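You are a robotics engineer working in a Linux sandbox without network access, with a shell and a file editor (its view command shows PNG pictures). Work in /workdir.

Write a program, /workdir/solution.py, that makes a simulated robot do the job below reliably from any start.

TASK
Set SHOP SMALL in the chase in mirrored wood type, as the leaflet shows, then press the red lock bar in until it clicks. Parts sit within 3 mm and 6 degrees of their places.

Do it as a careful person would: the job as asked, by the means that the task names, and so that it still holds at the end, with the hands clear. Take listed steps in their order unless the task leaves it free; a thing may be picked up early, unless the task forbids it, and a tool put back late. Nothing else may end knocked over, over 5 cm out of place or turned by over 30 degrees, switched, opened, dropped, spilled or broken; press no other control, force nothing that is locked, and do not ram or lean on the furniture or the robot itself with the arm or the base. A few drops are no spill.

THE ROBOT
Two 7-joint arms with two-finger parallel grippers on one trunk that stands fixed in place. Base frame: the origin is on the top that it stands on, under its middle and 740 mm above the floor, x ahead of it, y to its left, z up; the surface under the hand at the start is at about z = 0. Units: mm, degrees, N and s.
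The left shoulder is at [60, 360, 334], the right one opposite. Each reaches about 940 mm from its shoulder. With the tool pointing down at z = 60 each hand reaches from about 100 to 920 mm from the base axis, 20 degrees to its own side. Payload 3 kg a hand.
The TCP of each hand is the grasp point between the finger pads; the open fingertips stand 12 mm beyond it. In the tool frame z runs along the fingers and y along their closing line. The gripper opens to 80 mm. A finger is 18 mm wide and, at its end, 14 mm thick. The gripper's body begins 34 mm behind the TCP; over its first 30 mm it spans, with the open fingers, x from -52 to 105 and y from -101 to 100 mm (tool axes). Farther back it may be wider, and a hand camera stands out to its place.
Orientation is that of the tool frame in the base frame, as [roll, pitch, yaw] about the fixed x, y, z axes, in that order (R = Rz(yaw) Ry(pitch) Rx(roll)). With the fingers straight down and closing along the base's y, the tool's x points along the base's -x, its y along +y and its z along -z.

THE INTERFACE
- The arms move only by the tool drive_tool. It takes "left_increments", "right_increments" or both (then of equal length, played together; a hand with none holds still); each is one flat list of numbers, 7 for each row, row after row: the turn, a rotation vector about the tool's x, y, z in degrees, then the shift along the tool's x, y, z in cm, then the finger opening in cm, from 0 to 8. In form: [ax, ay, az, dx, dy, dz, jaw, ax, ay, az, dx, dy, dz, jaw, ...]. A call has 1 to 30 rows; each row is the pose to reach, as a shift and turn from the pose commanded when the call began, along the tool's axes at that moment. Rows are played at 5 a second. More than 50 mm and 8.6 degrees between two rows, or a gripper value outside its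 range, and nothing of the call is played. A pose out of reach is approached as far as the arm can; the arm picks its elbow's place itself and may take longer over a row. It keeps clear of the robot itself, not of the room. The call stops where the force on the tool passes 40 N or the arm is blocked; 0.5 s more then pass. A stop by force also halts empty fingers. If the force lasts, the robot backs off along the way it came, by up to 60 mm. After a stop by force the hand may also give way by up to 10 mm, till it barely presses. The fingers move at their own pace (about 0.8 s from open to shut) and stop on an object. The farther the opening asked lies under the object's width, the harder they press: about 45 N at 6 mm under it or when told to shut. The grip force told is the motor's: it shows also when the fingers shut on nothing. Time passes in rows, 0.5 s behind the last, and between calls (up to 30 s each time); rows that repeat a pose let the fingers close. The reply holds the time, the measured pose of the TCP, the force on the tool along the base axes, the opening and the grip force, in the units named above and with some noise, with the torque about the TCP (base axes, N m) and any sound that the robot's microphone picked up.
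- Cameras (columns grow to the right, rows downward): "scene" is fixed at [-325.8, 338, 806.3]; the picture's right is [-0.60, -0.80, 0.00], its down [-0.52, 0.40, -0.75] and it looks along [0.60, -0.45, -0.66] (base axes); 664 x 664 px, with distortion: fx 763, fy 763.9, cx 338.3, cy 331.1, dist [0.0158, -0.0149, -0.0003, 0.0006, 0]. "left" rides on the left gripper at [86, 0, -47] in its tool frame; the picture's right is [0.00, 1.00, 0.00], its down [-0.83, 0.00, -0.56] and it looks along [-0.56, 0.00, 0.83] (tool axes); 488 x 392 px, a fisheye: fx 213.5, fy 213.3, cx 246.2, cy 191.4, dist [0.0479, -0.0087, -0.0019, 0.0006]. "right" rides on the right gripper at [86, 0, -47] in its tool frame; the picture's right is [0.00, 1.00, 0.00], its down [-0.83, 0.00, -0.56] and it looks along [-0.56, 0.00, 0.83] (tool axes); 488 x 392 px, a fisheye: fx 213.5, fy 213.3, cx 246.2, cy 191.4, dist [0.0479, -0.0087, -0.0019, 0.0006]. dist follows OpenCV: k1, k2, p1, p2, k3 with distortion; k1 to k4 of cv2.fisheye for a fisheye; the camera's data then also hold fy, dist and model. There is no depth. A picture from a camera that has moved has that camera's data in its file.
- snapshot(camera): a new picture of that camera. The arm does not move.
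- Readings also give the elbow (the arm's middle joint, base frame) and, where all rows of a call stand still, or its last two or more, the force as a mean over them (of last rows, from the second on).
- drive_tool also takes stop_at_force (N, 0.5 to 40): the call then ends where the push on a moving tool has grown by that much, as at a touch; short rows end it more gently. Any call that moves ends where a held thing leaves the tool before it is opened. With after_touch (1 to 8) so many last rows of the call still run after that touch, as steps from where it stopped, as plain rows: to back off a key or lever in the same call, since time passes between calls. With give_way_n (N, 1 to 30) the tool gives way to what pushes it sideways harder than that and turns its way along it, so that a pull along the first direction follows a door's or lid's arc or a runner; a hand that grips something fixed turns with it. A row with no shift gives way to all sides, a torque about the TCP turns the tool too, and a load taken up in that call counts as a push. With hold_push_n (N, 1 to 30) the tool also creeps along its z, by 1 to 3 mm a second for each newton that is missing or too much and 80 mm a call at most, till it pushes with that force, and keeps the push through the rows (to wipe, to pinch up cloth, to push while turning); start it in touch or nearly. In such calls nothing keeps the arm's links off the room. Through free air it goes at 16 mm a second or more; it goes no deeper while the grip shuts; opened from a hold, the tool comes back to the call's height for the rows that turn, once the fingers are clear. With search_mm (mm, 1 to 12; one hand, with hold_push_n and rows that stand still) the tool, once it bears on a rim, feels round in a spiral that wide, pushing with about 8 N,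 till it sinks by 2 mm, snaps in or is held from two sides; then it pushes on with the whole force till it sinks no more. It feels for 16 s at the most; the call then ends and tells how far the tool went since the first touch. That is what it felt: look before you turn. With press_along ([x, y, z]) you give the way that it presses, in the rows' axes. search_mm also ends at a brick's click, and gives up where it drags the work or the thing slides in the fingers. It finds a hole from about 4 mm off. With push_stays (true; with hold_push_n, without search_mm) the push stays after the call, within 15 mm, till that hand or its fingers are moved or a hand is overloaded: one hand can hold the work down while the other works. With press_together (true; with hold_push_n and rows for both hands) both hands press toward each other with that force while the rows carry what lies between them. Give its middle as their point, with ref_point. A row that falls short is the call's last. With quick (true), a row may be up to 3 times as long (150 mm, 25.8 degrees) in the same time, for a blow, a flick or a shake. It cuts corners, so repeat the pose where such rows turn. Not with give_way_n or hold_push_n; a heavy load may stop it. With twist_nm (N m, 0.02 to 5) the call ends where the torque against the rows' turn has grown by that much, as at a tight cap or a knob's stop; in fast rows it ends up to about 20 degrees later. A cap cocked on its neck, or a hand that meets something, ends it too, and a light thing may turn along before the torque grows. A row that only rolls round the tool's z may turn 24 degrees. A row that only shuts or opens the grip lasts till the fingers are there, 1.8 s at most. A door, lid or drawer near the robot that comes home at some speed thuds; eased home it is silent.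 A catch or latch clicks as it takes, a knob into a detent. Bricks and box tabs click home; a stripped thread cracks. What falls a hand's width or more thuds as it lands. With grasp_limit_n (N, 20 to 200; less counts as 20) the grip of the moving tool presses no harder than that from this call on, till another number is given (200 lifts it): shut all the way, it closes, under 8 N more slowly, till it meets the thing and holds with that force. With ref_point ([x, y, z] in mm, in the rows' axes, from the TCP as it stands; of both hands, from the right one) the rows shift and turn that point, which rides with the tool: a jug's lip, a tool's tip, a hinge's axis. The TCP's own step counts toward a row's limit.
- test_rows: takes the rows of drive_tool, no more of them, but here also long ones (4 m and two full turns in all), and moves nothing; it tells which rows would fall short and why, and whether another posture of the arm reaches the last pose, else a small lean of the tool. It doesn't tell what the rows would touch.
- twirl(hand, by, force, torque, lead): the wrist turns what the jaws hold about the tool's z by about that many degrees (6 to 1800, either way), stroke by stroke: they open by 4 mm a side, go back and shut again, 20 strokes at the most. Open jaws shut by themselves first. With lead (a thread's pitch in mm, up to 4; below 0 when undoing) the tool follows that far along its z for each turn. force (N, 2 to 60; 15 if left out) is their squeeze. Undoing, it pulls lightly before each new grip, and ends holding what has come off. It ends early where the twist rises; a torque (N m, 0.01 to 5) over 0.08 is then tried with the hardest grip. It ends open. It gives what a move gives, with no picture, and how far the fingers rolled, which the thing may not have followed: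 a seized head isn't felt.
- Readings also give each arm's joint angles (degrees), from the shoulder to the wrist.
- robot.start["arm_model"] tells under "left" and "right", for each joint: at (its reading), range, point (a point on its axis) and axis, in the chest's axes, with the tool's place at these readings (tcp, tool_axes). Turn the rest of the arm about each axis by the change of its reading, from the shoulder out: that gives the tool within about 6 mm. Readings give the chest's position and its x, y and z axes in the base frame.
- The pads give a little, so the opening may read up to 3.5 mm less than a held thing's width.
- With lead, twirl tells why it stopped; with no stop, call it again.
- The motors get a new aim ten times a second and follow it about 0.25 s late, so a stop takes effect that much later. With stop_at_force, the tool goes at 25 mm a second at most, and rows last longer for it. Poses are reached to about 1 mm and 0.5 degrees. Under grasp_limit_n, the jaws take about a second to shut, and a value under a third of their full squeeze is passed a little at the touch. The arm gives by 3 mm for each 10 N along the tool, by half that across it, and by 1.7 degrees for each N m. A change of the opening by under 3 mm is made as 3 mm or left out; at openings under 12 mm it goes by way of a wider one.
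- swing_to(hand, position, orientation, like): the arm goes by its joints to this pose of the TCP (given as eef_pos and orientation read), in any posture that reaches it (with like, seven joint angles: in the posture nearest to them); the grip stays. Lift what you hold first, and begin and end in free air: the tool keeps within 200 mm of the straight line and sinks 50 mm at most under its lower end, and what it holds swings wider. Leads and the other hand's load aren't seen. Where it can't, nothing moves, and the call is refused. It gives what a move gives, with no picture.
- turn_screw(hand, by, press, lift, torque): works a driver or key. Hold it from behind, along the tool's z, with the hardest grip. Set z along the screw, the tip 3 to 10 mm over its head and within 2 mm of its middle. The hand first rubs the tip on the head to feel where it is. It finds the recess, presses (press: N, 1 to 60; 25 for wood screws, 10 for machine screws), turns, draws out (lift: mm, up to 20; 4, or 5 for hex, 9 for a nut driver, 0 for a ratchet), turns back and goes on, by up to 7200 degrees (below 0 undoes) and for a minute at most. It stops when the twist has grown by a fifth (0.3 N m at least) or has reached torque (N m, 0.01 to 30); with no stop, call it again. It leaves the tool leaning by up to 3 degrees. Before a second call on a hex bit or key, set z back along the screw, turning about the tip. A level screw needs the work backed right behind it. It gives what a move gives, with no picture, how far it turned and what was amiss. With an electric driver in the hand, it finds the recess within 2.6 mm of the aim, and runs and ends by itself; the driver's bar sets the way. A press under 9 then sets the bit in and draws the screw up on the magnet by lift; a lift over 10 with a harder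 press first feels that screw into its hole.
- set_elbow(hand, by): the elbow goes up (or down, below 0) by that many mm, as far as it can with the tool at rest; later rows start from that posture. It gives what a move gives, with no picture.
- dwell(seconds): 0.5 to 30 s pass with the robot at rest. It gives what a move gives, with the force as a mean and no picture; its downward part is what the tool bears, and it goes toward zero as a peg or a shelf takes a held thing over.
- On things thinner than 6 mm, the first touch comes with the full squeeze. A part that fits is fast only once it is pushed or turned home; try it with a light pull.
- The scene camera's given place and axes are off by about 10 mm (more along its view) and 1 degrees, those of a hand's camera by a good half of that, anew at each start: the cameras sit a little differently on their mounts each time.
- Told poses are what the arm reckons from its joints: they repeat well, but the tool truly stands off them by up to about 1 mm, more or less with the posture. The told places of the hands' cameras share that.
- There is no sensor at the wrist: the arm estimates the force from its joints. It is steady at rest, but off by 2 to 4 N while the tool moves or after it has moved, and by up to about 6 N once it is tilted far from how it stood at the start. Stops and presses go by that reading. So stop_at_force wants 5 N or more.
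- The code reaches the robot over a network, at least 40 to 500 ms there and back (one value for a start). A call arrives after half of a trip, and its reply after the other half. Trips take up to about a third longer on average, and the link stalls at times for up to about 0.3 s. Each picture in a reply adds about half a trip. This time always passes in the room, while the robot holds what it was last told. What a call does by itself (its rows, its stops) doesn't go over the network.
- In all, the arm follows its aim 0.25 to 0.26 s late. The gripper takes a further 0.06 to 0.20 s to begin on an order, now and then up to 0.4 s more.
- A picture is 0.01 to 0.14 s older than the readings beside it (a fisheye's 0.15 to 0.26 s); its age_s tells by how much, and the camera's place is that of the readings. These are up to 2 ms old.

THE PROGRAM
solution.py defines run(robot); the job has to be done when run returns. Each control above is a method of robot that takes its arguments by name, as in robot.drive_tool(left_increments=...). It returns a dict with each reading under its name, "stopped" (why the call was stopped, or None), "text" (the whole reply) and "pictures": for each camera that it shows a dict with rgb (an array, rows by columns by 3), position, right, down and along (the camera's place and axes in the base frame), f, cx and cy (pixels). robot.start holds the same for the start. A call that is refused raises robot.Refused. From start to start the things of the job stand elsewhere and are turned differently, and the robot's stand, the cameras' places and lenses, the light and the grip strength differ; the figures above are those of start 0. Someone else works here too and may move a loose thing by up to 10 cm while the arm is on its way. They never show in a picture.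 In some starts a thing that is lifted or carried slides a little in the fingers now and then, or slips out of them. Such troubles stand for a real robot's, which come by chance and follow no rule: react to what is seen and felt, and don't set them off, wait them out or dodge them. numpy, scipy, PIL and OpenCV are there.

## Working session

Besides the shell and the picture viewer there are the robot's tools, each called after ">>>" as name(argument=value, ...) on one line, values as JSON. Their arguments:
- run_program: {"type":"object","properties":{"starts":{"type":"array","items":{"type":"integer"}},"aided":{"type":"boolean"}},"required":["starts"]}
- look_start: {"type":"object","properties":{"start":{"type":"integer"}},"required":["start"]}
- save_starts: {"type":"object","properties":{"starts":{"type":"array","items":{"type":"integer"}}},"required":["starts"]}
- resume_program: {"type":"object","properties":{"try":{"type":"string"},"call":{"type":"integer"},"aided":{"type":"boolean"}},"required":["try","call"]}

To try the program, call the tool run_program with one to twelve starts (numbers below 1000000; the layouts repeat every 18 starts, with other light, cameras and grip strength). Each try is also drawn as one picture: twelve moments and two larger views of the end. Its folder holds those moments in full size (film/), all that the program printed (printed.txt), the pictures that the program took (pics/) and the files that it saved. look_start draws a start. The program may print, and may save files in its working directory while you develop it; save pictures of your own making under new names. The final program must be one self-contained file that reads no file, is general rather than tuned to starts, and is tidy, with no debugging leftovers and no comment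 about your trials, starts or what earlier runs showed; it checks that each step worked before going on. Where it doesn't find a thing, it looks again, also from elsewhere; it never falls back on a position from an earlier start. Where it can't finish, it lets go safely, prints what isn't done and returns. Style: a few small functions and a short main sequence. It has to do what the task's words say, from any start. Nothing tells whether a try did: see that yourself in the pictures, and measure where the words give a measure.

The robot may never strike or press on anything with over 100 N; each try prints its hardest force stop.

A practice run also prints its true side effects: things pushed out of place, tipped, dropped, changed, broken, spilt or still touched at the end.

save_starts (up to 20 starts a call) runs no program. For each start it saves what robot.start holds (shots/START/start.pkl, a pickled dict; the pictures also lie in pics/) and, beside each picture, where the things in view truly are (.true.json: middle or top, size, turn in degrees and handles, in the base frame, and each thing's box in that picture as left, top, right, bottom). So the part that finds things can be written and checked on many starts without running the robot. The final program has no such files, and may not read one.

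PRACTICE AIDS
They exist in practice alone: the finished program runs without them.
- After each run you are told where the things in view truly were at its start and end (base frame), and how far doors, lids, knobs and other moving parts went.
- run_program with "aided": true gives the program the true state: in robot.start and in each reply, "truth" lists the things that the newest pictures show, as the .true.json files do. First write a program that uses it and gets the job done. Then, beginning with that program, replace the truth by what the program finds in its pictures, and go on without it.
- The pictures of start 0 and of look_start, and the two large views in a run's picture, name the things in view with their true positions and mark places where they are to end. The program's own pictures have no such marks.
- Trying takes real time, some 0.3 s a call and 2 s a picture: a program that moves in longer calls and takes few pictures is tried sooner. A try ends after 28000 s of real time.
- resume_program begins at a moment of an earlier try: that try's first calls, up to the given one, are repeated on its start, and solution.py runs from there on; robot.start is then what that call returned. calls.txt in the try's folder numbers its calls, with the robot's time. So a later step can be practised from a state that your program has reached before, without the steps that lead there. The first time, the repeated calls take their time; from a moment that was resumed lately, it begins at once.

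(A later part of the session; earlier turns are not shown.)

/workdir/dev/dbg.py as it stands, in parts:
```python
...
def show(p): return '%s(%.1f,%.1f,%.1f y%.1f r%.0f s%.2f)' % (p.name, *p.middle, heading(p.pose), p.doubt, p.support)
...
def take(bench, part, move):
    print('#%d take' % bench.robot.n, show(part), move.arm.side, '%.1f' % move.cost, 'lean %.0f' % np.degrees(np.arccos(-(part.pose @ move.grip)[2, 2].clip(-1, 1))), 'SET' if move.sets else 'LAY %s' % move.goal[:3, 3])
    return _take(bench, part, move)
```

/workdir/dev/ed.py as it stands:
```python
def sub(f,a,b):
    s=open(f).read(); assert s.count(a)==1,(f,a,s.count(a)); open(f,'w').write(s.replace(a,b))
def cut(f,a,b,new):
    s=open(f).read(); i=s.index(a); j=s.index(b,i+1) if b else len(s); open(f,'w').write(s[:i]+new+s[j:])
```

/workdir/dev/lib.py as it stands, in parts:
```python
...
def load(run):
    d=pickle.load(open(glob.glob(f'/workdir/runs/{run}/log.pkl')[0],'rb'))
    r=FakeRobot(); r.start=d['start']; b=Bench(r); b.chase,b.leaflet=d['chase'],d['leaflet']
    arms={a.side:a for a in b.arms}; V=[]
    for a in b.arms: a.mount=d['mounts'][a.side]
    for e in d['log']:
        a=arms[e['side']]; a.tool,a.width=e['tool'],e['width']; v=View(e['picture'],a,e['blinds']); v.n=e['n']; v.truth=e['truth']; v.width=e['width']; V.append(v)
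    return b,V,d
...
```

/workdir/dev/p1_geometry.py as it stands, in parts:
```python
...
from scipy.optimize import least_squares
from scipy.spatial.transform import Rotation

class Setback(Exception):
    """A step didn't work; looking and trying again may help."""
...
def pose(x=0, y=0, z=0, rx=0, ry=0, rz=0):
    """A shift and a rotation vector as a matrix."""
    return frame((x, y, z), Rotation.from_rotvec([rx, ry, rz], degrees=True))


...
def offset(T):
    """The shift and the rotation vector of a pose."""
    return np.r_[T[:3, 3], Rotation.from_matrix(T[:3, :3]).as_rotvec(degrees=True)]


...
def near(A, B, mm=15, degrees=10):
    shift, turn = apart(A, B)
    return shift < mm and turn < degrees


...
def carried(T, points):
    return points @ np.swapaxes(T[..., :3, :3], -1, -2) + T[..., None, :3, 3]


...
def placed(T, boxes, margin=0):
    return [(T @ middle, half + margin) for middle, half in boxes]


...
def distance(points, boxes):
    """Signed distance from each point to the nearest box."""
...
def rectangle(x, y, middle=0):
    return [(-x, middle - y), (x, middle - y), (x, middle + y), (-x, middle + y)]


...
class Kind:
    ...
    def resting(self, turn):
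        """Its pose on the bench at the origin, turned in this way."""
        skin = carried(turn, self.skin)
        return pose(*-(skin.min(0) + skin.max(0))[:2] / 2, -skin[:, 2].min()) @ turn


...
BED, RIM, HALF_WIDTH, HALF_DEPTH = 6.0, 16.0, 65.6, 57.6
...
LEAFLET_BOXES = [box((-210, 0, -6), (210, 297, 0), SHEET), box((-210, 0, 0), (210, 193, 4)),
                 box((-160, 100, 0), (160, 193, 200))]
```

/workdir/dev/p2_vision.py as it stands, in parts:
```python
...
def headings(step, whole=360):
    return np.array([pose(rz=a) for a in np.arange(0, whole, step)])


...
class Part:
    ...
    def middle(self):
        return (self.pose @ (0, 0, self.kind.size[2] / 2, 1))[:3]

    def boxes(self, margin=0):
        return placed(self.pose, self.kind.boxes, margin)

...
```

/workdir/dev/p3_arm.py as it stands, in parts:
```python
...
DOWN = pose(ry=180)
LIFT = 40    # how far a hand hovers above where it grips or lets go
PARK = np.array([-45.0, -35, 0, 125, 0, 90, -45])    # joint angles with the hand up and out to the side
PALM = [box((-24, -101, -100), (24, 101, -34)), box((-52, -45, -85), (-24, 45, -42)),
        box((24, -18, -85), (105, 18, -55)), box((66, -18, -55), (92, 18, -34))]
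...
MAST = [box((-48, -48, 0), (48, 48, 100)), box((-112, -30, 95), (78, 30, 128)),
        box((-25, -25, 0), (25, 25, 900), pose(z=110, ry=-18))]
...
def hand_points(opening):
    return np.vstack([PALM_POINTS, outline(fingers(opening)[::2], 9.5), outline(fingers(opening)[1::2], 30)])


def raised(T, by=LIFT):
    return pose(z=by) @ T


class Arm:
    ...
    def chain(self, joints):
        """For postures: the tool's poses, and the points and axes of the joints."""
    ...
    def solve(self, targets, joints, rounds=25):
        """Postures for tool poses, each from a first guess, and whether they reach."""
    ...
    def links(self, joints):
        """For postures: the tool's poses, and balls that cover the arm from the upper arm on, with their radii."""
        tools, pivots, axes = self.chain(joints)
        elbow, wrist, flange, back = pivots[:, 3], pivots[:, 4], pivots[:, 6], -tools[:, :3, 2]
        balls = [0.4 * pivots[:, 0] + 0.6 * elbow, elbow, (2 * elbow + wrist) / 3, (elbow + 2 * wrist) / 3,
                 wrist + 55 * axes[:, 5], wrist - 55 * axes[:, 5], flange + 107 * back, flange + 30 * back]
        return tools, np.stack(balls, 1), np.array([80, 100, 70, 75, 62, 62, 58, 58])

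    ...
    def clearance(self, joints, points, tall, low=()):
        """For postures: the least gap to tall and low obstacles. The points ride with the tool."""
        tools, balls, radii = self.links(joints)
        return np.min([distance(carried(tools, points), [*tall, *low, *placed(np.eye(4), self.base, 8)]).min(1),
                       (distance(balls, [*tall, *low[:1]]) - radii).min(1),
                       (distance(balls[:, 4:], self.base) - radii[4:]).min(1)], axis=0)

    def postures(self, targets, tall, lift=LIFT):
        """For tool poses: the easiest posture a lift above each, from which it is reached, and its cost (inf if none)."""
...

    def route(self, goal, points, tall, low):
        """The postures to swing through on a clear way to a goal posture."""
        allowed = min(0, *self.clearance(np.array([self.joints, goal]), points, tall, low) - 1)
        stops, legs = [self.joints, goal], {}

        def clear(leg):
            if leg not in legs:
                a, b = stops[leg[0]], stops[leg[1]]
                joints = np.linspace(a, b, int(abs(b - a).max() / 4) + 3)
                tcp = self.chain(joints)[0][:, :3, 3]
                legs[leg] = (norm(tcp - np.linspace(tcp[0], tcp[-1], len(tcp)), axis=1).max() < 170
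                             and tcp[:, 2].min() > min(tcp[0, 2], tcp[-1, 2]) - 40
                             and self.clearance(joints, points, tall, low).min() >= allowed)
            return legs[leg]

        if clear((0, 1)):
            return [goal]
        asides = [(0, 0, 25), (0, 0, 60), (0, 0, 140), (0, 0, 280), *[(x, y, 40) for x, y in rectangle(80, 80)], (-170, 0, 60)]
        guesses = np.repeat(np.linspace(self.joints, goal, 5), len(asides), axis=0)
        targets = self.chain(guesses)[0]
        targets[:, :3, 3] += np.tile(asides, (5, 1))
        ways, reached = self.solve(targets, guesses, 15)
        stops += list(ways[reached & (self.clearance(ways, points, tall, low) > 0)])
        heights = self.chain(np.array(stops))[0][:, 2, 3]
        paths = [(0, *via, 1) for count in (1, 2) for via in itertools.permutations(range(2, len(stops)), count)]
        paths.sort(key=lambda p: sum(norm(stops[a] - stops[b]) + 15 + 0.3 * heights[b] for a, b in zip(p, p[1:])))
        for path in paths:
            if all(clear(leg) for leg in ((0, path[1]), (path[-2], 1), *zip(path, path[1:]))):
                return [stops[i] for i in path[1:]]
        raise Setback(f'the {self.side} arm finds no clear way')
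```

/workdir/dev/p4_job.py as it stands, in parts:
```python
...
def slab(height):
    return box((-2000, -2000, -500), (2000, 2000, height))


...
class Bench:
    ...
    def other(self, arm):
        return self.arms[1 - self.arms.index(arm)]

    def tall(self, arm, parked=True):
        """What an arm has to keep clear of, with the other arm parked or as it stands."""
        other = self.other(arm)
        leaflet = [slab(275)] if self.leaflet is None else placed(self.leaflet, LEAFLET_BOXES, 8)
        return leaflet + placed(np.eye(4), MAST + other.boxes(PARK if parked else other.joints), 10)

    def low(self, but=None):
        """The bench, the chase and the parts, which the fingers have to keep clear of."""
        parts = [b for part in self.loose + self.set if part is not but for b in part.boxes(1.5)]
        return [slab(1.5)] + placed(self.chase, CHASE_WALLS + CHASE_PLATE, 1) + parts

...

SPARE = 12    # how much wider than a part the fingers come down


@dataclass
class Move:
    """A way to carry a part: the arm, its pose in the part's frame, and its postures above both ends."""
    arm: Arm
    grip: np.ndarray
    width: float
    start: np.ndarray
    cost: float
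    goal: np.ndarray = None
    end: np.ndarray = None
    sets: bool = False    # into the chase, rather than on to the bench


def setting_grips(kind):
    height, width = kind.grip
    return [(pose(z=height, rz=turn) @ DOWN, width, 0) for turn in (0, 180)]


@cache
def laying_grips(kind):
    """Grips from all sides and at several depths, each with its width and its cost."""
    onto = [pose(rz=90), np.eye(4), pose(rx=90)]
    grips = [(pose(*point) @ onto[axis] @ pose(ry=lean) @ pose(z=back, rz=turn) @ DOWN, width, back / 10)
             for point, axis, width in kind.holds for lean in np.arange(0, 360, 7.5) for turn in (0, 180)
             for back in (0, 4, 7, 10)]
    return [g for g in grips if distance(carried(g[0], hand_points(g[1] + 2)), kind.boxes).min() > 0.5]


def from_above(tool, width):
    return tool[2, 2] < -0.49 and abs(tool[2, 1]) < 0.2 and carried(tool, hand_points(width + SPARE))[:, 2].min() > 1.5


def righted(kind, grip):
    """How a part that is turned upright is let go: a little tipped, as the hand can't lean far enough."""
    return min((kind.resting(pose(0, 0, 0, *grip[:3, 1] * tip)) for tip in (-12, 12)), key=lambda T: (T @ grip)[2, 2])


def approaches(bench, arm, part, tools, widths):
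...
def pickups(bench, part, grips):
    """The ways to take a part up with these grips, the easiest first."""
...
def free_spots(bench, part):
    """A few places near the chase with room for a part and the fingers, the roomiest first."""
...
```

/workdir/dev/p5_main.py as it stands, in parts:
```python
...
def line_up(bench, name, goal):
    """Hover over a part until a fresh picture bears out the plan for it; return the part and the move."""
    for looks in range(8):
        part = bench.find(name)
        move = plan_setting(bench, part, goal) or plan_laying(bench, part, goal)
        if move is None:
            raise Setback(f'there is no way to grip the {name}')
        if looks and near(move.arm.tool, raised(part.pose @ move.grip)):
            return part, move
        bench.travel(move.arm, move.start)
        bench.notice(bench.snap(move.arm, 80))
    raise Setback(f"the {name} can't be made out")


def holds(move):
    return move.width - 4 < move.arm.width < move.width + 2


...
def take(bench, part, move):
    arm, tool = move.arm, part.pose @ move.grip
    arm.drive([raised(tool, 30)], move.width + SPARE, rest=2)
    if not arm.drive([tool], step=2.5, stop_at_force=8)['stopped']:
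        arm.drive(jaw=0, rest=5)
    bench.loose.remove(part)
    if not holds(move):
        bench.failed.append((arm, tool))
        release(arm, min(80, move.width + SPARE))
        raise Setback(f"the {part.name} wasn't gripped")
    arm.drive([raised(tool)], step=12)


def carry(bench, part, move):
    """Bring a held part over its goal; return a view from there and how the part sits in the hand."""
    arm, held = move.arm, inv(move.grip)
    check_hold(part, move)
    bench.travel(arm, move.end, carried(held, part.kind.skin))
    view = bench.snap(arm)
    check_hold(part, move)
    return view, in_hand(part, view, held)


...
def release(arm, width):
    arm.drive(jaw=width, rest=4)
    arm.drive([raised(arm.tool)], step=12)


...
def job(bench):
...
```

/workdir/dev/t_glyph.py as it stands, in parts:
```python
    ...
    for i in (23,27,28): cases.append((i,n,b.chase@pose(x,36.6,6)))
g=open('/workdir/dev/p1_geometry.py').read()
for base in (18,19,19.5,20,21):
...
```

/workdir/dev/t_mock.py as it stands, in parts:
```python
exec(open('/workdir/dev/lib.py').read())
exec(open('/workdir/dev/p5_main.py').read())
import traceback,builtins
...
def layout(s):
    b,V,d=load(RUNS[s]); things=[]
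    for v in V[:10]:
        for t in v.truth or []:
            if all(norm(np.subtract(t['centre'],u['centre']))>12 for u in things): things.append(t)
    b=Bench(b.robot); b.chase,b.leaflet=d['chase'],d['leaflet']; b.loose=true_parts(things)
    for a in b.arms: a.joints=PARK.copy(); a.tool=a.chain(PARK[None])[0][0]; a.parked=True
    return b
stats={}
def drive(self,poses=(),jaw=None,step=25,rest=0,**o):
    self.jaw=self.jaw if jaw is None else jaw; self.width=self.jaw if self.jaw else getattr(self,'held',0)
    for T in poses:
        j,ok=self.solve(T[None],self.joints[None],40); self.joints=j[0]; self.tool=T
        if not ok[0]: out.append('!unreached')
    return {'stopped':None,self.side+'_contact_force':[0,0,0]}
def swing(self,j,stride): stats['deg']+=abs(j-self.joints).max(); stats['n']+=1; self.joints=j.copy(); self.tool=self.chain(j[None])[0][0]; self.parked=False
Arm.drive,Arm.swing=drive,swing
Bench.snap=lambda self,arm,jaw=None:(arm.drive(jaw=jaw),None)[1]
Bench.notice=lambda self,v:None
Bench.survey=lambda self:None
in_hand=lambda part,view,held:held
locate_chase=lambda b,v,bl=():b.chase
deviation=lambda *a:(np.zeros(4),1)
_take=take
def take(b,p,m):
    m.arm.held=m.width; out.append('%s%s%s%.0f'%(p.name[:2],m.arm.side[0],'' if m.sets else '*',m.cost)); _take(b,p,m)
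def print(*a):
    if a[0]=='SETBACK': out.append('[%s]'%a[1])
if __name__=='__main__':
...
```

```bash
cd /workdir/dev; cat > t_why.py <<'E'
__name__='x'; exec(open('/workdir/dev/t_mock.py').read()); print=builtins.print
for s,xy in ((4,(88,73)),(14,(102,47)),(17,(71,85)),(10,(172,399)),(15,(72,241)),(8,(445,-48)),(9,(432,-143))):
    b=layout(s); p=min(b.loose,key=lambda p:norm(p.middle[:2]-xy)); k=p.kind
    lying=k.resting(pose(0,0,0,*offset(p.pose)[3:])); G=[g for g in laying_grips(k) if from_above(lying@g[0],g[1])]
    print(s,show(p),len(G),'pickups',len(pickups(b,p,G)),'spots',len(free_spots(b,p)))
    for a in b.arms:
        rows=[]
        for g in G:
            T=p.pose@g[0]; P=carried(T,hand_points(g[1]+SPARE))
            gaps=[distance(P,o).min() for o in (placed(b.leaflet,LEAFLET_BOXES),MAST,b.other(a).boxes(PARK),a.base,b.low(but=p)[1:])]
            rows.append((min(gaps[:4]),gaps,g,T))
        rows.sort(key=lambda r:-r[0])
        for r in rows[:2]:
            j,c=a.postures(r[3][None],b.tall(a)); j2,c2=a.postures(r[3][None],[slab(-500)])
            print('   ',a.side,'leaf,mast,other,own,low',np.array(r[1]),'w',r[2][1],'z',r[3][:3,2],c,c2,j2[0].round())
E
python t_why.py
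```

```text
4 S(88.0,73.0,11.5 y98.0 r0 s1.00) 88 pickups 0 spots 5
    left leaf,mast,other,own,low [304.3   8.8 239.6  82.2   9.9] w 24 z [-0.7 -0.1 -0.7] [inf] [0.9] [ 61.  10.   4. 160.  64.  48.  12.]
    left leaf,mast,other,own,low [319.6   2.3 296.7  81.1  33.7] w 42 z [ 0.1 -0.7 -0.7] [inf] [inf] [ 160.   31.  -39.  170.   27.  -29. -153.]
    right leaf,mast,other,own,low [304.3   8.8  82.2 239.6   9.9] w 24 z [-0.7 -0.1 -0.7] [inf] [0.3] [ 68.  25.   4. 133.  48.  56.  25.]
    right leaf,mast,other,own,low [319.6   2.3  81.1 309.8  33.7] w 42 z [ 0.1 -0.7 -0.7] [inf] [0.] [ 86.  35.   3. 113.  -8.  77.  -4.]
14 L(102.0,47.0,11.5 y-139.0 r0 s1.00) 88 pickups 0 spots 5
    left leaf,mast,other,own,low [288.3  14.2 233.  114.2  14. ] w 42 z [-0.3 -0.3 -0.9] [inf] [1.8] [  76.    6.    9.  163.   97.   17. -149.]
    left leaf,mast,other,own,low [288.6  13.4 231.7 114.   11.3] w 42 z [-0.3 -0.3 -0.9] [inf] [1.8] [  76.    7.    9.  162.   98.   17. -150.]
    right leaf,mast,other,own,low [288.3  14.2 114.2 233.   14. ] w 42 z [-0.3 -0.3 -0.9] [inf] [0.1] [  77.   18.    3.  141.   20.   41. -158.]
    right leaf,mast,other,own,low [288.6  13.4 114.  231.7  11.3] w 42 z [-0.3 -0.3 -0.9] [inf] [0.1] [  77.   18.    3.  141.   20.   41. -159.]
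17 O(71.0,85.0,11.5 y1.0 r0 s1.00) 88 pickups 0 spots 5
    left leaf,mast,other,own,low [323.7  15.9 246.9  75.2  -3.6] w 42 z [-0.7 -0.  -0.7] [inf] [0.8] [ 64.  10.   4. 161.  61.  48.  12.]
    left leaf,mast,other,own,low [330.4  15.2 246.9  75.5   0.8] w 42 z [-0.6 -0.  -0.8] [inf] [1.1] [ 69.   6.   5. 164.  63.  41.  15.]
    right leaf,mast,other,own,low [323.7  15.9  75.2 246.9  -3.6] w 42 z [-0.7 -0.  -0.7] [inf] [0.5] [ 70.  24.   5. 134.  55.  53.  27.]
    right leaf,mast,other,own,low [330.4  15.2  75.5 246.9   0.8] w 42 z [-0.6 -0.  -0.8] [inf] [0.4] [ 73.  22.   5. 137.  53.  45.  31.]
10 L(172.0,399.0,11.5 y158.0 r0 s1.00) 88 pickups 0 spots 5
    left leaf,mast,other,own,low [317.9 268.  533.9   6.6   1.9] w 42 z [-0.7  0.3 -0.7] [inf] [inf] [-98.  43.  75. 170. -63.  78.  29.]
    left leaf,mast,other,own,low [327.4 333.8 605.4   4.   67.2] w 20 z [-0.3 -0.7 -0.7] [inf] [inf] [-136.   95.   68.  170.  -82.  104. -205.]
    right leaf,mast,other,own,low [317.9 268.    6.6 540.8   1.9] w 42 z [-0.7  0.3 -0.7] [inf] [0.5] [70. 62.  4. 67. 50. 59. 64.]
    right leaf,mast,other,own,low [327.4 333.8   4.  628.2  67.2] w 20 z [-0.3 -0.7 -0.7] [inf] [inf] [ 81.  75.  -4.  36.  11. 112.   7.]
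15 S(72.0,241.0,11.5 y32.0 r0 s1.00) 88 pickups 0 spots 5
    left leaf,mast,other,own,low [334.3  53.9 370.5   0.3   9.3] w 24 z [-0.4  0.6 -0.7] [inf] [inf] [160.  26. -72. 170.  45.  62. -22.]
    left leaf,mast,other,own,low [347.7  80.2 380.5  -3.5  30.3] w 24 z [-0.2  0.3 -0.9] [inf] [inf] [ 160.   17.  -68.  170.   54.   39. -203.]
    right leaf,mast,other,own,low [334.3  53.9   0.3 370.5   9.3] w 24 z [-0.4  0.6 -0.7] [inf] [2.] [ 77.  33.  11. 120. 115.  22.  32.]
    right leaf,mast,other,own,low [347.7  80.2  -3.5 380.5  30.3] w 24 z [-0.2  0.3 -0.9] [inf] [0.3] [ 59.  36.  27. 127.  -2.   3. -41.]
8 L(445.0,-48.0,11.5 y150.0 r0 s1.00) 88 pickups 0 spots 5
    left leaf,mast,other,own,low [ 19.  237.8 254.1 326.9  -7.8] w 42 z [ 0.6 -0.4 -0.7] [3.3] [3.2] [  39.   28.    7.  127. -145.   23.  -24.]
    left leaf,mast,other,own,low [ 17.9 245.3 259.2 332.8  -3.1] w 42 z [ 0.5 -0.3 -0.8] [2.8] [2.6] [  37.   29.    6.  124. -134.   14.  -37.]
    right leaf,mast,other,own,low [ 19.  237.8 326.9 254.1  -7.8] w 42 z [ 0.6 -0.4 -0.7] [1.] [0.9] [ 66.  26. -17. 134. -73.  39. -32.]
    right leaf,mast,other,own,low [ 17.9 245.3 332.8 259.2  -3.1] w 42 z [ 0.5 -0.3 -0.8] [1.] [0.8] [ 63.  24. -17. 135. -69.  32. -39.]
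9 strip(432.0,-143.0,9.0 y89.0 r0 s1.00) 82 pickups 0 spots 1
    left leaf,mast,other,own,low [  0.9 285.7 202.  455.6  27.2] w 10 z [ 0.   0.1 -1. ] [inf] [0.] [ 53.  44.   5.  94. -10.  49. -28.]
    left leaf,mast,other,own,low [  0.9 285.7 202.  473.2  27.2] w 10 z [ 0.   0.1 -1. ] [inf] [1.] [  24.   54.   40.   91.  -43.   58. -190.]
    right leaf,mast,other,own,low [  0.9 285.7 455.6 202.   27.2] w 10 z [ 0.   0.1 -1. ] [inf] [0.3] [ 25.  14.   3. 153.  33.  11.  87.]
    right leaf,mast,other,own,low [  0.9 285.7 473.2 202.   27.2] w 10 z [ 0.   0.1 -1. ] [inf] [0.3] [  1.  15.  22. 155.  10.   8. -77.]
```

```bash
cd /workdir/dev; cp p4_job.py old_p4.py; python - <<'E'
from ed import *
cut('p4_job.py','SPARE = 12',None,'''SPARE = 12    # how much wider than a part the fingers come down


@dataclass(eq=False)
class Grip:
    pose: np.ndarray       # of the tool in the part's frame, once the jaws are shut
    width: float
    cost: float = 0
    twist: float = 0       # the jaws may come down turned or shifted, and draw the part in as they shut
    shift: float = 0

    @property
    def opening(self):
        return round(self.width + SPARE + 2 * abs(self.shift) + abs(self.twist) / 2)

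    def tool(self, T):
        """The tool's pose at a part in this pose, before the jaws shut."""
        tool = T @ self.pose
        return pose(*tool[:3, 3], rz=self.twist) @ pose(*-tool[:3, 3]) @ tool @ pose(y=self.shift)


@dataclass
class Move:
    """A way to carry a part, with the arm's postures above both ends."""
    arm: Arm
    grip: Grip
    start: np.ndarray
    cost: float
    goal: np.ndarray = None
    end: np.ndarray = None
    sets: bool = False    # into the chase, rather than on to the bench


def setting_grips(kind):
    height, width = kind.grip
    return [Grip(pose(z=height, rz=turn) @ DOWN, width) for turn in (0, 180)]


@cache
def laying_grips(kind):
    """Grips from all sides and at several depths."""
    onto = [pose(rz=90), np.eye(4), pose(rx=90)]
    grips = [Grip(pose(*point) @ onto[axis] @ pose(ry=lean) @ pose(z=back, rz=turn) @ DOWN, width, back / 10)
             for point, axis, width in kind.holds for lean in np.arange(0, 360, 7.5) for turn in (0, 180)
             for back in (0, 4, 7, 10)]
    return [g for g in grips if distance(carried(g.pose, hand_points(g.width + 2)), kind.boxes).min() > 0.5]


def sweeping(grips):
    """Grips for a part in a tight spot."""
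    grips = [replace(g, cost=g.cost + abs(twist) / 15 + abs(shift) / 12, twist=twist, shift=shift)
             for g in grips for twist in (-30, -15, 0, 15, 30) for shift in (-24, -12, 0, 12, 24)]
    return [g for g in grips if g.opening <= 80]


def from_above(grip, rest):
    tool = rest @ grip.pose
    return tool[2, 2] < -0.49 and abs(tool[2, 1]) < 0.2 and carried(tool, hand_points(grip.opening))[:, 2].min() > 1.5


def righted(kind, grip):
    """How a part that is turned upright is let go: a little tipped, as the hand can't lean far enough."""
    return min((kind.resting(pose(0, 0, 0, *grip.pose[:3, 1] * tip)) for tip in (-12, 12)),
               key=lambda T: (T @ grip.pose)[2, 2])


def approaches(bench, arm, part, tools, openings, most=150):
    """For tool poses at a part: the postures above them and their costs (inf where the hand has no room)."""
    joints, costs = np.zeros((len(tools), 7)), np.full(len(tools), np.inf)
    tall = bench.tall(arm)
    obstacles = tall + bench.low(but=part)
    lean = np.degrees(np.arccos(np.clip(-tools[:, 2, 2], -1, 1)))
    for opening in set(openings):
        mine = (lean < 61) & (abs(tools[:, 2, 1]) < 0.2) & (np.array(openings) == opening)
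        gap = distance(carried(tools[mine], hand_points(opening)), obstacles).min(1, initial=np.inf)
        costs[mine] = np.where(gap > 0, np.exp(-abs(gap) / 2) + (lean[mine] / 35) ** 2, np.inf)
    free = np.isfinite(costs)
    if free.any():
        joints[free], strain = arm.postures(tools[free], tall)
        costs[free] += strain
    return joints, costs


def pickups(bench, part, grips):
    """The ways to take a part up with these grips, the easiest first."""
    moves, tools = [], np.array([g.tool(part.pose) for g in grips]).reshape(-1, 4, 4)
    for arm in bench.arms:
        for grip, tool, start, cost in zip(grips, tools, *approaches(bench, arm, part, tools, [g.opening for g in grips])):
            if np.isfinite(cost):
                failures = sum(arm is a and near(T, tool) for a, T in bench.failed)
                there = near(arm.tool, raised(tool))
                moves.append(Move(arm, grip, start, cost + grip.cost + 0.4 * arm.parked + 4 * failures - 2 * there))
    return sorted(moves, key=lambda move: move.cost)


def plan_setting(bench, part, goal):
    """The easiest move that takes a part straight to its goal in the chase; None if there is none."""
    moves = []
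    goals = [goal, goal @ pose(rz=180)] if part.kind.either_way else [goal]
    for move in pickups(bench, part, setting_grips(part.kind)):
        ends, costs = move.arm.postures(np.array(goals) @ move.grip.pose, bench.tall(move.arm), LIFT - BED)
        moves += [replace(move, goal=T, end=end, sets=True, cost=move.cost + cost + abs(end - move.start).max() / 400)
                  for T, end, cost in zip(goals, ends, costs) if np.isfinite(cost)]
    return min(moves, key=lambda move: move.cost, default=None)


def free_spots(bench, part):
    """A few places near the chase with room for a part and the fingers, the roomiest first."""
    spots = carried(bench.chase, np.array([(x, y, 3.0) for x in range(-360, 361, 30) for y in range(-210, 31, 30)]))
    tall = placed(bench.leaflet, LEAFLET_BOXES) + MAST + [b for arm in bench.arms for b in arm.base]
    room = np.minimum(distance(spots, bench.low()[1:]) - part.kind.size.max() / 2, distance(spots, tall) - 110)
    chosen = []
    for i in np.argsort(-room):
        if room[i] > 12 and len(chosen) < 5 and all(norm(spots[i] - spot) > 100 for spot in chosen):
            chosen.append(spots[i])
    return [pose(x, y) for x, y, _ in chosen]


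def plan_laying(bench, part, goal):
    """A move that lays a part out on the bench: ready to be set if possible, else ready to be turned upright."""
    kind, upright = part.kind, part.pose[2, 2] > 0.7
    lying = kind.resting(pose(0, 0, 0, *offset(part.pose)[3:]))
    grips = [g for g in laying_grips(kind) if from_above(g, lying)]
    turning = grips if upright else [g for g in grips if from_above(g, righted(kind, g))]
    spots = np.array([spot @ turn for spot in free_spots(bench, part) for turn in headings(45)]).reshape(-1, 4, 4)

    def reach(arm, grip, rest):
        return approaches(bench, arm, part, spots @ rest @ grip.pose, [grip.width + SPARE] * len(spots))

    aims = [(np.eye(4), turning, setting_grips(kind)), (lying, grips, turning)][:2 - upright]
    for rest, now, later in aims + [(aims[-1][0], sweeping(grips), aims[-1][2])]:
        onward = np.min([reach(arm, grip, rest)[1] for arm in bench.arms for grip in later], axis=0)
        moves = []
        for move in pickups(bench, part, now)[:8]:
            let_go = rest if upright or rest is lying else righted(kind, move.grip)
            ends, costs = reach(move.arm, move.grip, let_go)
            moves += [(spot @ rest, replace(move, goal=spot @ let_go, end=end,
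                                            cost=move.cost + cost + abs(end - move.start).max() / 200))
                      for spot, end, cost in zip(spots, ends, costs + onward) if np.isfinite(cost)]
        for settled, move in sorted(moves, key=lambda m: m[1].cost)[:10]:
            if rest is lying or plan_setting(bench, Part(part.name, settled), goal):
                return move
    return None
''')
s=open('p5_main.py').read()
s=s.replace('raised(part.pose @ move.grip)','raised(move.grip.tool(part.pose))').replace('part.pose @ move.grip','move.grip.tool(part.pose)').replace('inv(move.grip)','inv(move.grip.pose)')
s=s.replace("arm.drive([raised(tool, 30)], move.width + SPARE, rest=2)","arm.drive([raised(tool, 30)], move.grip.opening, rest=2)").replace("release(arm, min(80, move.width + SPARE))","release(arm, move.grip.opening)").replace('move.width','move.grip.width')
open('p5_main.py','w').write(s)
sub('dbg.py','(part.pose @ move.grip)[2, 2].clip(-1, 1))),','(part.pose @ move.grip.pose)[2, 2].clip(-1, 1))), move.grip.twist, move.grip.shift,')
sub('t_mock.py',"m.arm.held=m.width; out.append('%s%s%s%.0f'%(p.name[:2],m.arm.side[0],'' if m.sets else '*',m.cost))","m.arm.held=m.grip.width; out.append('%s%s%s%.0f'%(p.name[:2],m.arm.side[0],'' if m.sets else '*',m.cost)+('(%d,%d)'%(m.grip.twist,m.grip.shift))*bool(m.grip.twist or m.grip.shift))")
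E
cat > mock.sh <<'E'
#!/bin/bash
cd /workdir/dev; export OMP_NUM_THREADS=1 OPENBLAS_NUM_THREADS=1
a=("$@"); [ ${#a[@]} = 0 ] && a=($(seq 0 17)); h=$(( (${#a[@]}+1)/2 ))
python t_mock.py "${a[@]:0:$h}" > /tmp/m1 2>&1 &
: > /tmp/m2; [ ${#a[@]} -gt 1 ] && python t_mock.py "${a[@]:$h}" > /tmp/m2 2>&1; wait; cat /tmp/m1 /tmp/m2
E
chmod +x mock.sh; ./mock.sh 4 8 9 10 14 15 17
```

```text
4 12 Sr*4(-30,0) Sr-2 Hr-2 Or-1 Pr*-0 Pr-2 blr4 stl-1 Sr-1 Mr-2 Al4 Lr-2 Lr-1 bar*4 bar-2 | 52 swings 3447 deg 19s
8 12 Sl-2 Hr-2 Or*1 Or-2 Pl*0 Pl-2 bll*-0 bll-2 str*4 str-1 Sl-0 Mr*1 Mr-1 Al*-0 Ar-1 Lr*1(15,0) Lr-2 Lr*-1 Lr-2 bar*7 bar-1 | 73 swings 4182 deg 42s
9 12 Sr*0 Sr-2 Hr-2 Or*3 Or-2 Pr-1 bll-2 stl*2(0,-12) str-2 Sr0 Ml*1 Ml-2 Al5 Lr-2 Lr-1 bal*4 bar-2 | 61 swings 3676 deg 29s
10 12 Sl-2 Hl-2 Or-1 Pr-1 blr-2 stl-2 Sr-2 Ml-2 Al-2 Lr*2 Lr-2 Ll*9(15,0) Ll-2 bal*1 bal*3 bar-2 | 59 swings 3446 deg 29s
14 12 Sr-2 Hr-2 Ol4 Pl-1 bll-1 str*5 str-2 Sr*1 Sr-1 Mr-1 Al-2 [there is no way to grip the L] FAILED there is no way to grip the L L(102.0,47.0,11.5  L(397.0,354.0,11.5 | 35 swings 2385 deg 12s
15 12 Sr0 Hr-1 Or-1 Pl-1 blr3 str1 Sr*5(-30,0) Sl-1 Ml-2 Al*2 Al-1 Ll-1 Ll*0 Ll-1 bar*4 bal-1 | 61 swings 4112 deg 27s
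17 12 Sr-2 Hr*3 Hr-2 Or*5(-30,12) Or-2 Pl-2 bll-1 stl-0 Sl-2 Ml*2 Ml-2 Al-1 Ll-2 Lr-0 bal*1 bar*3 bar-2 | 56 swings 3723 deg 27s
```

```bash
cd /workdir/dev; cat > t_why.py <<'E'
__name__='x'; exec(open('/workdir/dev/t_mock.py').read()); print=builtins.print
b=layout(14); p=min(b.loose,key=lambda p:norm(p.middle[:2]-(102,47))); k=p.kind
for keep in (b.loose,[p]):
    b.loose=keep
    lying=k.resting(pose(0,0,0,*offset(p.pose)[3:])); G=[g for g in laying_grips(k) if from_above(g,lying)]
    M=pickups(b,p,sweeping(G)); print(len(pickups(b,p,G)),len(M),len(free_spots(b,p)),[(m.arm.side,round(m.cost,1),m.grip.twist,m.grip.shift,m.grip.tool(p.pose)[:3,2]) for m in M[:8]])
print(plan_laying(b,p,b.chase@pose(0,0,6)))
out=[]; stats.update(deg=0,n=0); b=layout(11); b.robot.n=0
_r=Arm.route
def route(self,goal,points,tall,low):
    try: return _r(self,goal,points,tall,low)
    except Setback:
        print(self.side,self.joints,self.tool[:3,3],goal,self.chain(goal[None])[0][0],self.clearance(np.array([self.joints,goal]),points,tall,low)); raise
Arm.route=route
try: job(b)
except Setback as e: print(out,e)
b,V,d=load('019_start1'); print(V[-1].arm.side,V[-1].tool)
E
python t_why.py; tail -n 3 ../runs/019_start1/calls.txt
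```

```text
0 0 5 []
0 0 5 []
None
12 S(111.0,-208.0,11.5 y-126.0 r0 s1.00); H(-79.0,-186.0,11.5 y173.0 r0 s1.00); O(312.0,-36.0,11.5 y-47.0 r0 s1.00); P(166.0,158.0,11.5 y63.0 r0 s1.00); S(224.0,-21.0,11.5 y30.0 r0 s1.00); M(24.0,-96.0,11.5 y36.0 r0 s1.00); A(132.0,15.0,11.5 y-7.0 r0 s1.00); L(118.0,-73.0,11.5 y142.0 r0 s1.00); L(20.0,191.0,11.5 y-130.0 r0 s1.00); block(428.0,-173.0,9.0 y9.0 r0 s1.00); strip(244.0,-332.0,9.0 y-43.0 r0 s1.00); bar(305.0,-471.0,10.0 y-126.0 r0 s1.00)
    [-6 -2  3] -> [-6. -2.  3.] [0, 0, 0]
    [ 3 -2  3] -> [ 3. -2.  3.] [0, 0, 0]
    [ 3. -2. -2.] -> [ 3. -2. -2.] [0, 0, 0]
right [-45. -35.   0. 125.   0.  90. -45.] [ 313.3 -613.4  515.6] [136.9   6.1   3.  163.7 -27.7  46.5  -7.3] [[   0.8   -0.1    0.6  -85. ]
 [  -0.1   -1.    -0.1 -185.3]
 [   0.6    0.    -0.8   58.9]
 [   0.     0.     0.     1. ]] [168.1  11.9]
SETBACK the right arm finds no clear way 0
['Sl*-0', 'Sl-2'] the right arm finds no clear way
right [[  0.1  -1.   -0.  392.9]
 [ -1.   -0.1   0.  116.9]
 [ -0.    0.   -1.   63.6]
 [  0.    0.    0.    1. ]]
339 515.3 s swing_to
340 517.1 s swing_to
341 519.8 s swing_to
```

```bash
cd /workdir/dev; python - <<'E'
from ed import *
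sub('p1_geometry.py','from scipy.spatial.transform','from scipy.sparse.csgraph import dijkstra\nfrom scipy.spatial.transform')
cut('p3_arm.py','    def route(',None,'''    def route(self, goal, points, tall, low):
        """The postures to swing through on a clear way to a goal posture; short and low ways come first."""
        allowed = min(2, *self.clearance(np.array([self.joints, goal]), points, tall, low) - 1)

        def clear(a, b):
            return self.clearance(np.linspace(a, b, int(abs(b - a).max() / 3) + 3), points, tall, low).min() >= allowed

        if clear(self.joints, goal):
            return [goal]
        asides = [(0, 0, 25), (0, 0, 60), (0, 0, 140), (0, 0, 280), *[(x, y, 40) for x, y in rectangle(80, 80)], (-170, 0, 60)]
        guesses = np.repeat(np.linspace(self.joints, goal, 5), len(asides), axis=0)
        targets = self.chain(guesses)[0]
        targets[:, :3, 3] += np.tile(asides, (5, 1))
        planned = self.solve(targets, guesses, 15)[0]
        for count in (0, 3, 10):
            scatter = np.random.default_rng(count).normal(0, 20, (count, *planned.shape))
            stops = np.clip([planned, *(planned + scatter)], self.low, self.high).reshape(-1, 7)
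            stops = np.vstack([self.joints, goal, stops[self.clearance(stops, points, tall, low) > 2]])
            lengths = norm(stops[:, None] - stops, axis=2)
            costs = lengths + lengths ** 2 / 400 + 15 + 0.3 * self.chain(stops)[0][:, 2, 3]
            known = {}
            while len(known) < 600:
                before, path = dijkstra(costs, indices=0, return_predecessors=True)[1], [1]
                if before[1] < 0:
                    break
                while path[0]:
                    path.insert(0, before[path[0]])
                for leg in set(zip(path, path[1:])) - set(known):
                    known[leg] = clear(*stops[list(leg)])
                    costs[leg] *= known[leg]
                if all(known[leg] for leg in zip(path, path[1:])):
                    return stops[path[1:]]
        raise Setback(f'the {self.side} arm finds no clear way')


''')
sub('t_mock.py',"    if a[0]=='SETBACK'","    if isinstance(a[0],str) and a[0]=='SETBACK'")
E
cat > t_why.py <<'E'
__name__='x'; exec(open('/workdir/dev/t_mock.py').read()); print=builtins.print
b=layout(14); p=min(b.loose,key=lambda p:norm(p.middle[:2]-(102,47))); k=p.kind
lying=k.resting(pose(0,0,0,*offset(p.pose)[3:])); G=[g for g in laying_grips(k) if from_above(g,lying)]
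a=b.arms[1]; rows=[]
for g in sweeping(G):
    T=g.tool(p.pose); P=carried(T,hand_points(g.opening))
    rows.append((distance(P,MAST).min(),distance(P+(0,0,40),MAST).min(),distance(P,b.low(but=p)).min(),g,T))
rows.sort(key=lambda r:-min(r[:2]))
for r in rows[:6]:
    j,c=a.postures(r[4][None],[slab(-500)],0); tools,balls,radii=a.links(j)
    print(np.array(r[:3]),r[3].twist,r[3].shift,r[4][:3,2],c,distance(balls,MAST)-radii)
b=layout(1); p=min(b.loose,key=lambda p:norm(p.middle[:2]-(393,117))); a=b.arms[0]
for m in pickups(b,p,setting_grips(p.kind)):
    t=time.time(); print(m.arm.side,m.cost,m.start,len(m.arm.route(m.start,hand_points(80),b.tall(m.arm),[slab(32)])),time.time()-t)
E
python t_why.py; ./mock.sh 11 1
```

```text
[11.7 11.4  1.7] 30 12 [-0.7  0.2 -0.7] [0.8] [[211.3 191.9 178.  136.4  94.5  71.  116.8  61.4]]
[14.2  8.   4.2] 0 0 [-0.3 -0.3 -0.9] [0.1] [[194.5 156.5 134.1  89.   37.1  81.9  82.   25.8]]
[13.4  7.3  1.4] 0 0 [-0.3 -0.3 -0.9] [0.1] [[193.5 155.2 132.9  87.6  35.2  79.1  79.4  24.3]]
[5.7 5.7 0.1] 30 12 [-0.6  0.2 -0.8] [0.8] [[205.8 179.5 160.8 115.   80.   57.8 100.8  47.5]]
[4.8 6.9 2.4] 30 12 [-0.6  0.2 -0.8] [0.8] [[207.  181.  162.4 116.6  82.2  60.6 102.8  48.7]]
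[6.7 2.5 5.2] 0 0 [-0.2 -0.2 -1. ] [0.1] [[195.2 154.3 128.9  76.6  11.7  71.6  68.   10.1]]
right 0.43653064605374997 [ 48.6  30.9   6.2 119.6  -6.4  29.8 -35.5] 2 0.13227581977844238
left 0.49434452548206714 [ 44.4  13.1  -6.9 153.    6.5  14.1 -53.6] 1 0.01931166648864746
left 1.3365302397559056 [ 75.3  16.5 -32.7 151.4  31.6  17.  108.2] 1 0.030956029891967773
right 1.3624056184291145 [  17.5   38.4   36.8  117.5  -38.6   36.6 -194.5] 2 0.11698436737060547
11 12 Sl*-0 Sl-2 [the right arm finds no clear way] FAILED the right arm finds no clear way  | 7 swings 526 deg 36s
1 12 Sr-2 Hr-2 Or-2 Pr-1 bll*1 bll-2 str3 Sl*2 Sl-1 Mr*-0 Mr-2 Ar-2 Lr-2 Lr-1 bal*3 bar-2 | 48 swings 3521 deg 20s
```

```bash
cd /workdir/dev; python - <<'E'
from ed import *
sub('p4_job.py',"return leaflet + placed(np.eye(4), MAST + other.boxes(PARK if parked else other.joints), 10)","return leaflet + placed(np.eye(4), MAST + other.boxes(PARK if parked else other.joints), 6)")
cut('p3_arm.py',"        for count in (0, 3, 10):","            stops = np.vstack([self.joints, goal","""        circling = [(turn, *shape[1:6], roll) for shape in (self.joints, goal, TUCKED)
                    for turn in np.linspace(self.joints[0], goal[0], 9) for roll in np.linspace(self.low[6], self.high[6], 11)]
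        for stops in (planned, np.vstack([planned, circling])):
""")
sub('p3_arm.py',"PALM = [","TUCKED = np.array([0.0, 8, 0, 163, 0, 9, 0])    # and with the hand low beside the arm's foot\nPALM = [")
E
./mock.sh 11 14
```

```text
11 12 Sl*-0 Sl-2 [the right arm finds no clear way] FAILED the right arm finds no clear way  | 7 swings 526 deg 26s
14 12 Sr-2 Hr-2 Ol4 Pl-1 bll-1 str*4 str-2 Sr*0 Sr-1 Mr-1 Al-2 Lr*1 Lr-2 Lr-1 bar*10 [the right arm finds no clear way] !unreached [the bar can't be found] FAILED the bar can't be found  | 48 swings 3560 deg 42s
```

```bash
cd /workdir/dev; cat > t_why.py <<'E'
__name__='x'; exec(open('/workdir/dev/t_mock.py').read()); print=builtins.print
b=layout(11); p=min(b.loose,key=lambda p:norm(p.middle[:2]-(-79,-186))); k=p.kind
lying=k.resting(pose(0,0,0,*offset(p.pose)[3:])); G=[g for g in laying_grips(k) if from_above(g,lying)]
a=b.arms[1]; tall=b.tall(a); print(offset(b.leaflet))
for m in pickups(b,p,G)[:6]+pickups(b,p,setting_grips(k)): print(m.arm.side,round(m.cost,1),m.start,m.grip.tool(p.pose)[:3,2])
P=hand_points(80)
for shape in ([0,8,0,163,0,9,0],[0,-10,0,150,0,40,0],[0,-30,0,140,0,70,0],[0,-30,0,165,0,45,0],[0,6,3,164,-28,46,0]):
  print(shape,a.chain(np.array([shape],float))[0][0,:3,3])
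  for q1 in range(60,161,20):
    J=np.array([[q1,*shape[1:6],r] for r in range(-205,116,20)],float); print(q1,a.clearance(J,P,tall,[slab(32)]).round().astype(int))
E
python t_why.py
```

```text
[386.3 -37.3   0.   -0.1   0.1 -44.7]
right 3.9 [136.9   6.1   3.  163.7 -27.7  46.5  -7.3] [ 0.6 -0.1 -0.8]
right 4.0 [139.3  10.8   3.3 158.8 -26.8  54.5  -5.8] [ 0.7 -0.1 -0.7]
right 4.4 [136.6   6.5   2.9 163.8 -28.2  46.   -7. ] [ 0.6 -0.1 -0.8]
right 4.6 [134.    1.9   2.6 168.4 -28.8  38.2  -9.2] [ 0.5 -0.1 -0.9]
right 5.0 [133.7   2.5   2.5 168.4 -29.5  37.7  -8.7] [ 0.5 -0.1 -0.9]
right 6.3 [ 77.6  23.8  56.7 155.9 137.1 -20.8  91.5] [-0.  -0.1 -1. ]
[0, 8, 0, 163, 0, 9, 0] [ 415.2 -360.1   62.1]
60 [18 18 18 18 18 18 18 18 18 18 18 18 18 18 18 18 18]
80 [-17 -17 -17 -16 -12 -12 -12 -12 -12 -17 -17 -17 -16 -17 -20 -20 -18]
100 [-65 -65 -65 -65 -65 -65 -65 -65 -65 -65 -65 -65 -65 -65 -65 -65 -65]
120 [-20 -20 -25 -20 -20 -20 -24 -20 -20 -20 -20 -25 -20 -20 -20 -20 -20]
140 [18 18 18 18 18 18 18 18 18 18 18 18 18 18 18 18 18]
160 [18 18 18 18 18 18 18 18 18 18 18 18 18 18 18 18 18]
[0, -10, 0, 150, 0, 40, 0] [ 484.4 -360.1  211.4]
60 [64 56 57 56 63 51 48 48 51 64 84 95 84 63 51 48 48]
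80 [41 37 59 63 55 59 58 59 41 42 37 59 57 42 43 52 59]
100 [-46 -46 -46 -46 -46 -46 -46 -46 -46 -46 -46 -46 -46 -46 -46 -46 -46]
120 [-50 -50 -50 -50 -50 -50 -50 -50 -50 -50 -50 -50 -50 -50 -50 -50 -50]
140 [14 14 14 14 14 14 14 14 14 14 14 14 14 14 14 14 14]
160 [128 128 128 128 128 128 128 128 128 128 128 128 128 128 128 128 128]
[0, -30, 0, 140, 0, 70, 0] [ 450.4 -360.1  388.1]
60 [191 176 174 174 177 181 179 179 181 191 176 174 174 177 181 177 176]
80 [ 84  85  86  85  82  80  90 109  90  84  85  87  85  82  80  88 104]
100 [-18 -28 -24  -4 -10   6   8  -3  -9 -18 -28 -24  -2  -4 -29 -26  -6]
120 [-67 -67 -67 -67 -67 -67 -67 -67 -67 -67 -67 -67 -67 -67 -67 -67 -67]
140 [28  9 12 25 31 22 11 13 31 28  8 12 25 31 31 31 31]
160 [113 113 113 113 113 113 113 113 113 113 113 113 113 113 113 113 113]
[0, -30, 0, 165, 0, 45, 0] [ 391.3 -360.1  228.7]
60 [112 112 112 112 112 112 112 112 112 112 112 112 112 112 112 112 112]
80 [25 28 27 39 63 73 75 61 51 25 29 27 39 44 29 29 38]
100 [-25 -14 -30 -28 -29 -22 -22 -26 -16 -22 -24 -30 -28 -29 -22 -14 -27]
120 [-19 -20 -16 -21 -27 -29 -16 -19 -18 -19 -20 -23 -16 -16 -16 -23 -19]
140 [41 42 39 63 61 39 40 52 69 41 42 39 63 69 69 69 69]
160 [114 114 114 114 114 114 114 114 114 114 114 114 114 114 114 114 114]
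[0, 6, 3, 164, -28, 46, 0] [ 284.4 -388.2   58.2]
60 [ -8  -7  -7 -10 -15 -17 -17 -14  -8   1  10  -1 -10 -15 -17 -17 -14]
80 [-16 -11 -11 -11 -15 -19 -17 -14 -11 -11 -11 -11 -11 -15 -19 -17 -14]
100 [-41 -41 -43 -42 -41 -41 -41 -41 -41 -41 -41 -41 -41 -41 -41 -41 -41]
120 [-12 -18  -7 -10 -16 -17 -17 -14 -14 -12 -18  -3 -10 -15 -17 -17 -14]
140 [ -8  -7  -7 -10 -15 -17 -17 -14  -8  -5  10  -1 -10 -15 -17 -17 -14]
160 [ -8  -7  -7 -10 -15 -17 -17 -14  -8   1  10  -1 -10 -15 -17 -17 -14]
```

```bash
cd /workdir/dev; python - <<'E'
from ed import *
sub('p3_arm.py',"TUCKED = np.array([0.0, 8, 0, 163, 0, 9, 0])    # and with the hand low beside the arm's foot","TUCKED = np.array([0.0, -65, 0, 165, 0, 80, 0])    # and with the hand drawn in, to pass the camera mast")
sub('p3_arm.py',"for shape in (self.joints, goal, TUCKED)","for shape in (self.joints, goal, TUCKED, (self.joints + TUCKED) / 2, (goal + TUCKED) / 2)")
sub('p3_arm.py',"np.linspace(self.low[6], self.high[6], 11)]","(self.joints[6], goal[6], goal[6] - 45, goal[6] + 45)]")
sub('p3_arm.py',"for stops in (planned, np.vstack([planned, circling])):","for stops in (planned, np.clip([*planned, *circling], self.low, self.high)):")
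sub('t_mock.py',"Arm.drive,Arm.swing=drive,swing","""Arm.drive,Arm.swing=drive,swing
_r=Arm.route
def route(self,goal,points,tall,low):
    t=time.time()
    try: r=_r(self,goal,points,tall,low)
    except Setback:
        builtins.print(self.side,self.joints,self.tool[:3,3],goal,self.chain(goal[None])[0][0,:3,3],self.clearance(np.array([self.joints,goal]),points,tall,low)); raise
    if time.time()-t>2: builtins.print('slow route %.0f'%(time.time()-t),self.joints,*r)
    return r
Arm.route=route""")
E
./mock.sh 11 14
```

```text
right [-45. -35.   0. 125.   0.  90. -45.] [ 313.3 -613.4  515.6] [136.9   6.1   3.  163.7 -27.7  46.5  -7.3] [ -85.  -185.3   58.9] [173.4  11.9]
11 12 Sl*-0 Sl-2 [the right arm finds no clear way] FAILED the right arm finds no clear way  | 7 swings 526 deg 25s
slow route 11 [ -63.4   41.3   23.7  150.8 -155.4  -29.  -165.8] [ -56.3   40.2   41.2  144.8 -150.5  -29.  -146.4] [  14.3  -11.9   11.8  157.9  -77.7   25.5 -120. ] [  60.9   47.6    2.9   83.3    7.9   80.8 -165. ]
14 12 Sr-2 Hr-2 Ol4 Pl-1 bll-1 str*4 str-2 Sr*0 Sr-1 Mr-1 Al-2 Lr*1 Lr-2 Lr-1 bar*10 bar-2 | 51 swings 3740 deg 28s
```

```bash
cd /workdir/dev; cat > t_why.py <<'E'
__name__='x'; exec(open('/workdir/dev/t_mock.py').read()); print=builtins.print
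b=layout(11); a=b.arms[1]; tall=b.tall(a)
P=hand_points(80)
for shape in ([0,-65,0,165,0,80,0],[0,-85,0,165,0,100,0],[0,-50,0,168,0,20,0],[0,-65,0,168,0,20,0],[0,-30,0,168,0,0,0],[0,-10,0,168,0,-20,0]):
  print(shape,a.chain(np.array([shape],float))[0][0,:3,3])
  for q1 in range(90,141,10):
    J=np.array([[q1,*shape[1:6],r] for r in range(-180,116,45)],float); print(q1,a.clearance(J,P,tall,[slab(32)]).round().astype(int),end=' ')
  print()
E
python t_why.py
```

```text
[0, -65, 0, 165, 0, 80, 0] [ 288.9 -360.1  349.8]
90 [74 48 59 70 55 48 59] 100 [39 23 30 60 50 23 30] 110 [14 46 16 48 41 46 16] 120 [27 26 27 23 31 61 27] 130 [58 44 33 48 29 70 33] 140 [81 63 33 70 29 63 33] 
[0, -85, 0, 165, 0, 100, 0] [ 204.1 -360.1  384.6]
90 [34 18 12 18 18 18 12] 100 [29 18  9 16 18 18  9] 110 [27 18  4  5 18 18  4] 120 [26 19 -4 12 18 18 -4] 130 [26 19 -4 19 18 19 -4] 140 [26 18 -4 20 18 18 -4] 
[0, -50, 0, 168, 0, 20, 0] [ 452.6 -360.1  397.9]
90 [18 50 62 23 18 32 20] 100 [-23 -13  11  -4 -23 -13 -26] 110 [-27 -26 -24 -21 -27 -26 -24] 120 [-28 -24 -25 -24 -28 -27 -25] 130 [-24 -29 -21 -26 -24  -1  -2] 140 [17 19 14 20 17 47 57] 
[0, -65, 0, 168, 0, 20, 0] [ 422.6 -360.1  497.3]
90 [46 77 91 54 46 63 51] 100 [ 3 18 49 33  3 18 10] 110 [-12 -15  11   2 -12 -15  11] 120 [ -7  -1 -24 -15  -1  -1 -24] 130 [ 5  0 10 -7  5 28 10] 140 [24 32 33 23 24 60 58] 
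[0, -30, 0, 168, 0, 0, 0] [ 495.6 -360.1  323.8]
90 [ 0 34 39  0  0  5 -3] 100 [-28 -20 -22 -27 -28 -23 -25] 110 [-49 -49 -49 -49 -49 -49 -49] 120 [-31 -31 -31 -31 -31 -31 -31] 130 [-23  -4 -23  -8 -23  -4  11] 140 [29 50 31 51 29 50 68] 
[0, -10, 0, 168, 0, -20, 0] [ 510.6 -360.1  239.4]
90 [-15  16  13 -18 -15 -21 -15] 100 [-25 -28 -27 -26 -24 -27 -27] 110 [-71 -71 -71 -71 -71 -71 -71] 120 [-37 -37 -37 -37 -37 -37 -37] 130 [-1  8  7 11 -1  8 24] 140 [56 65 64 66 56 65 66] 
```

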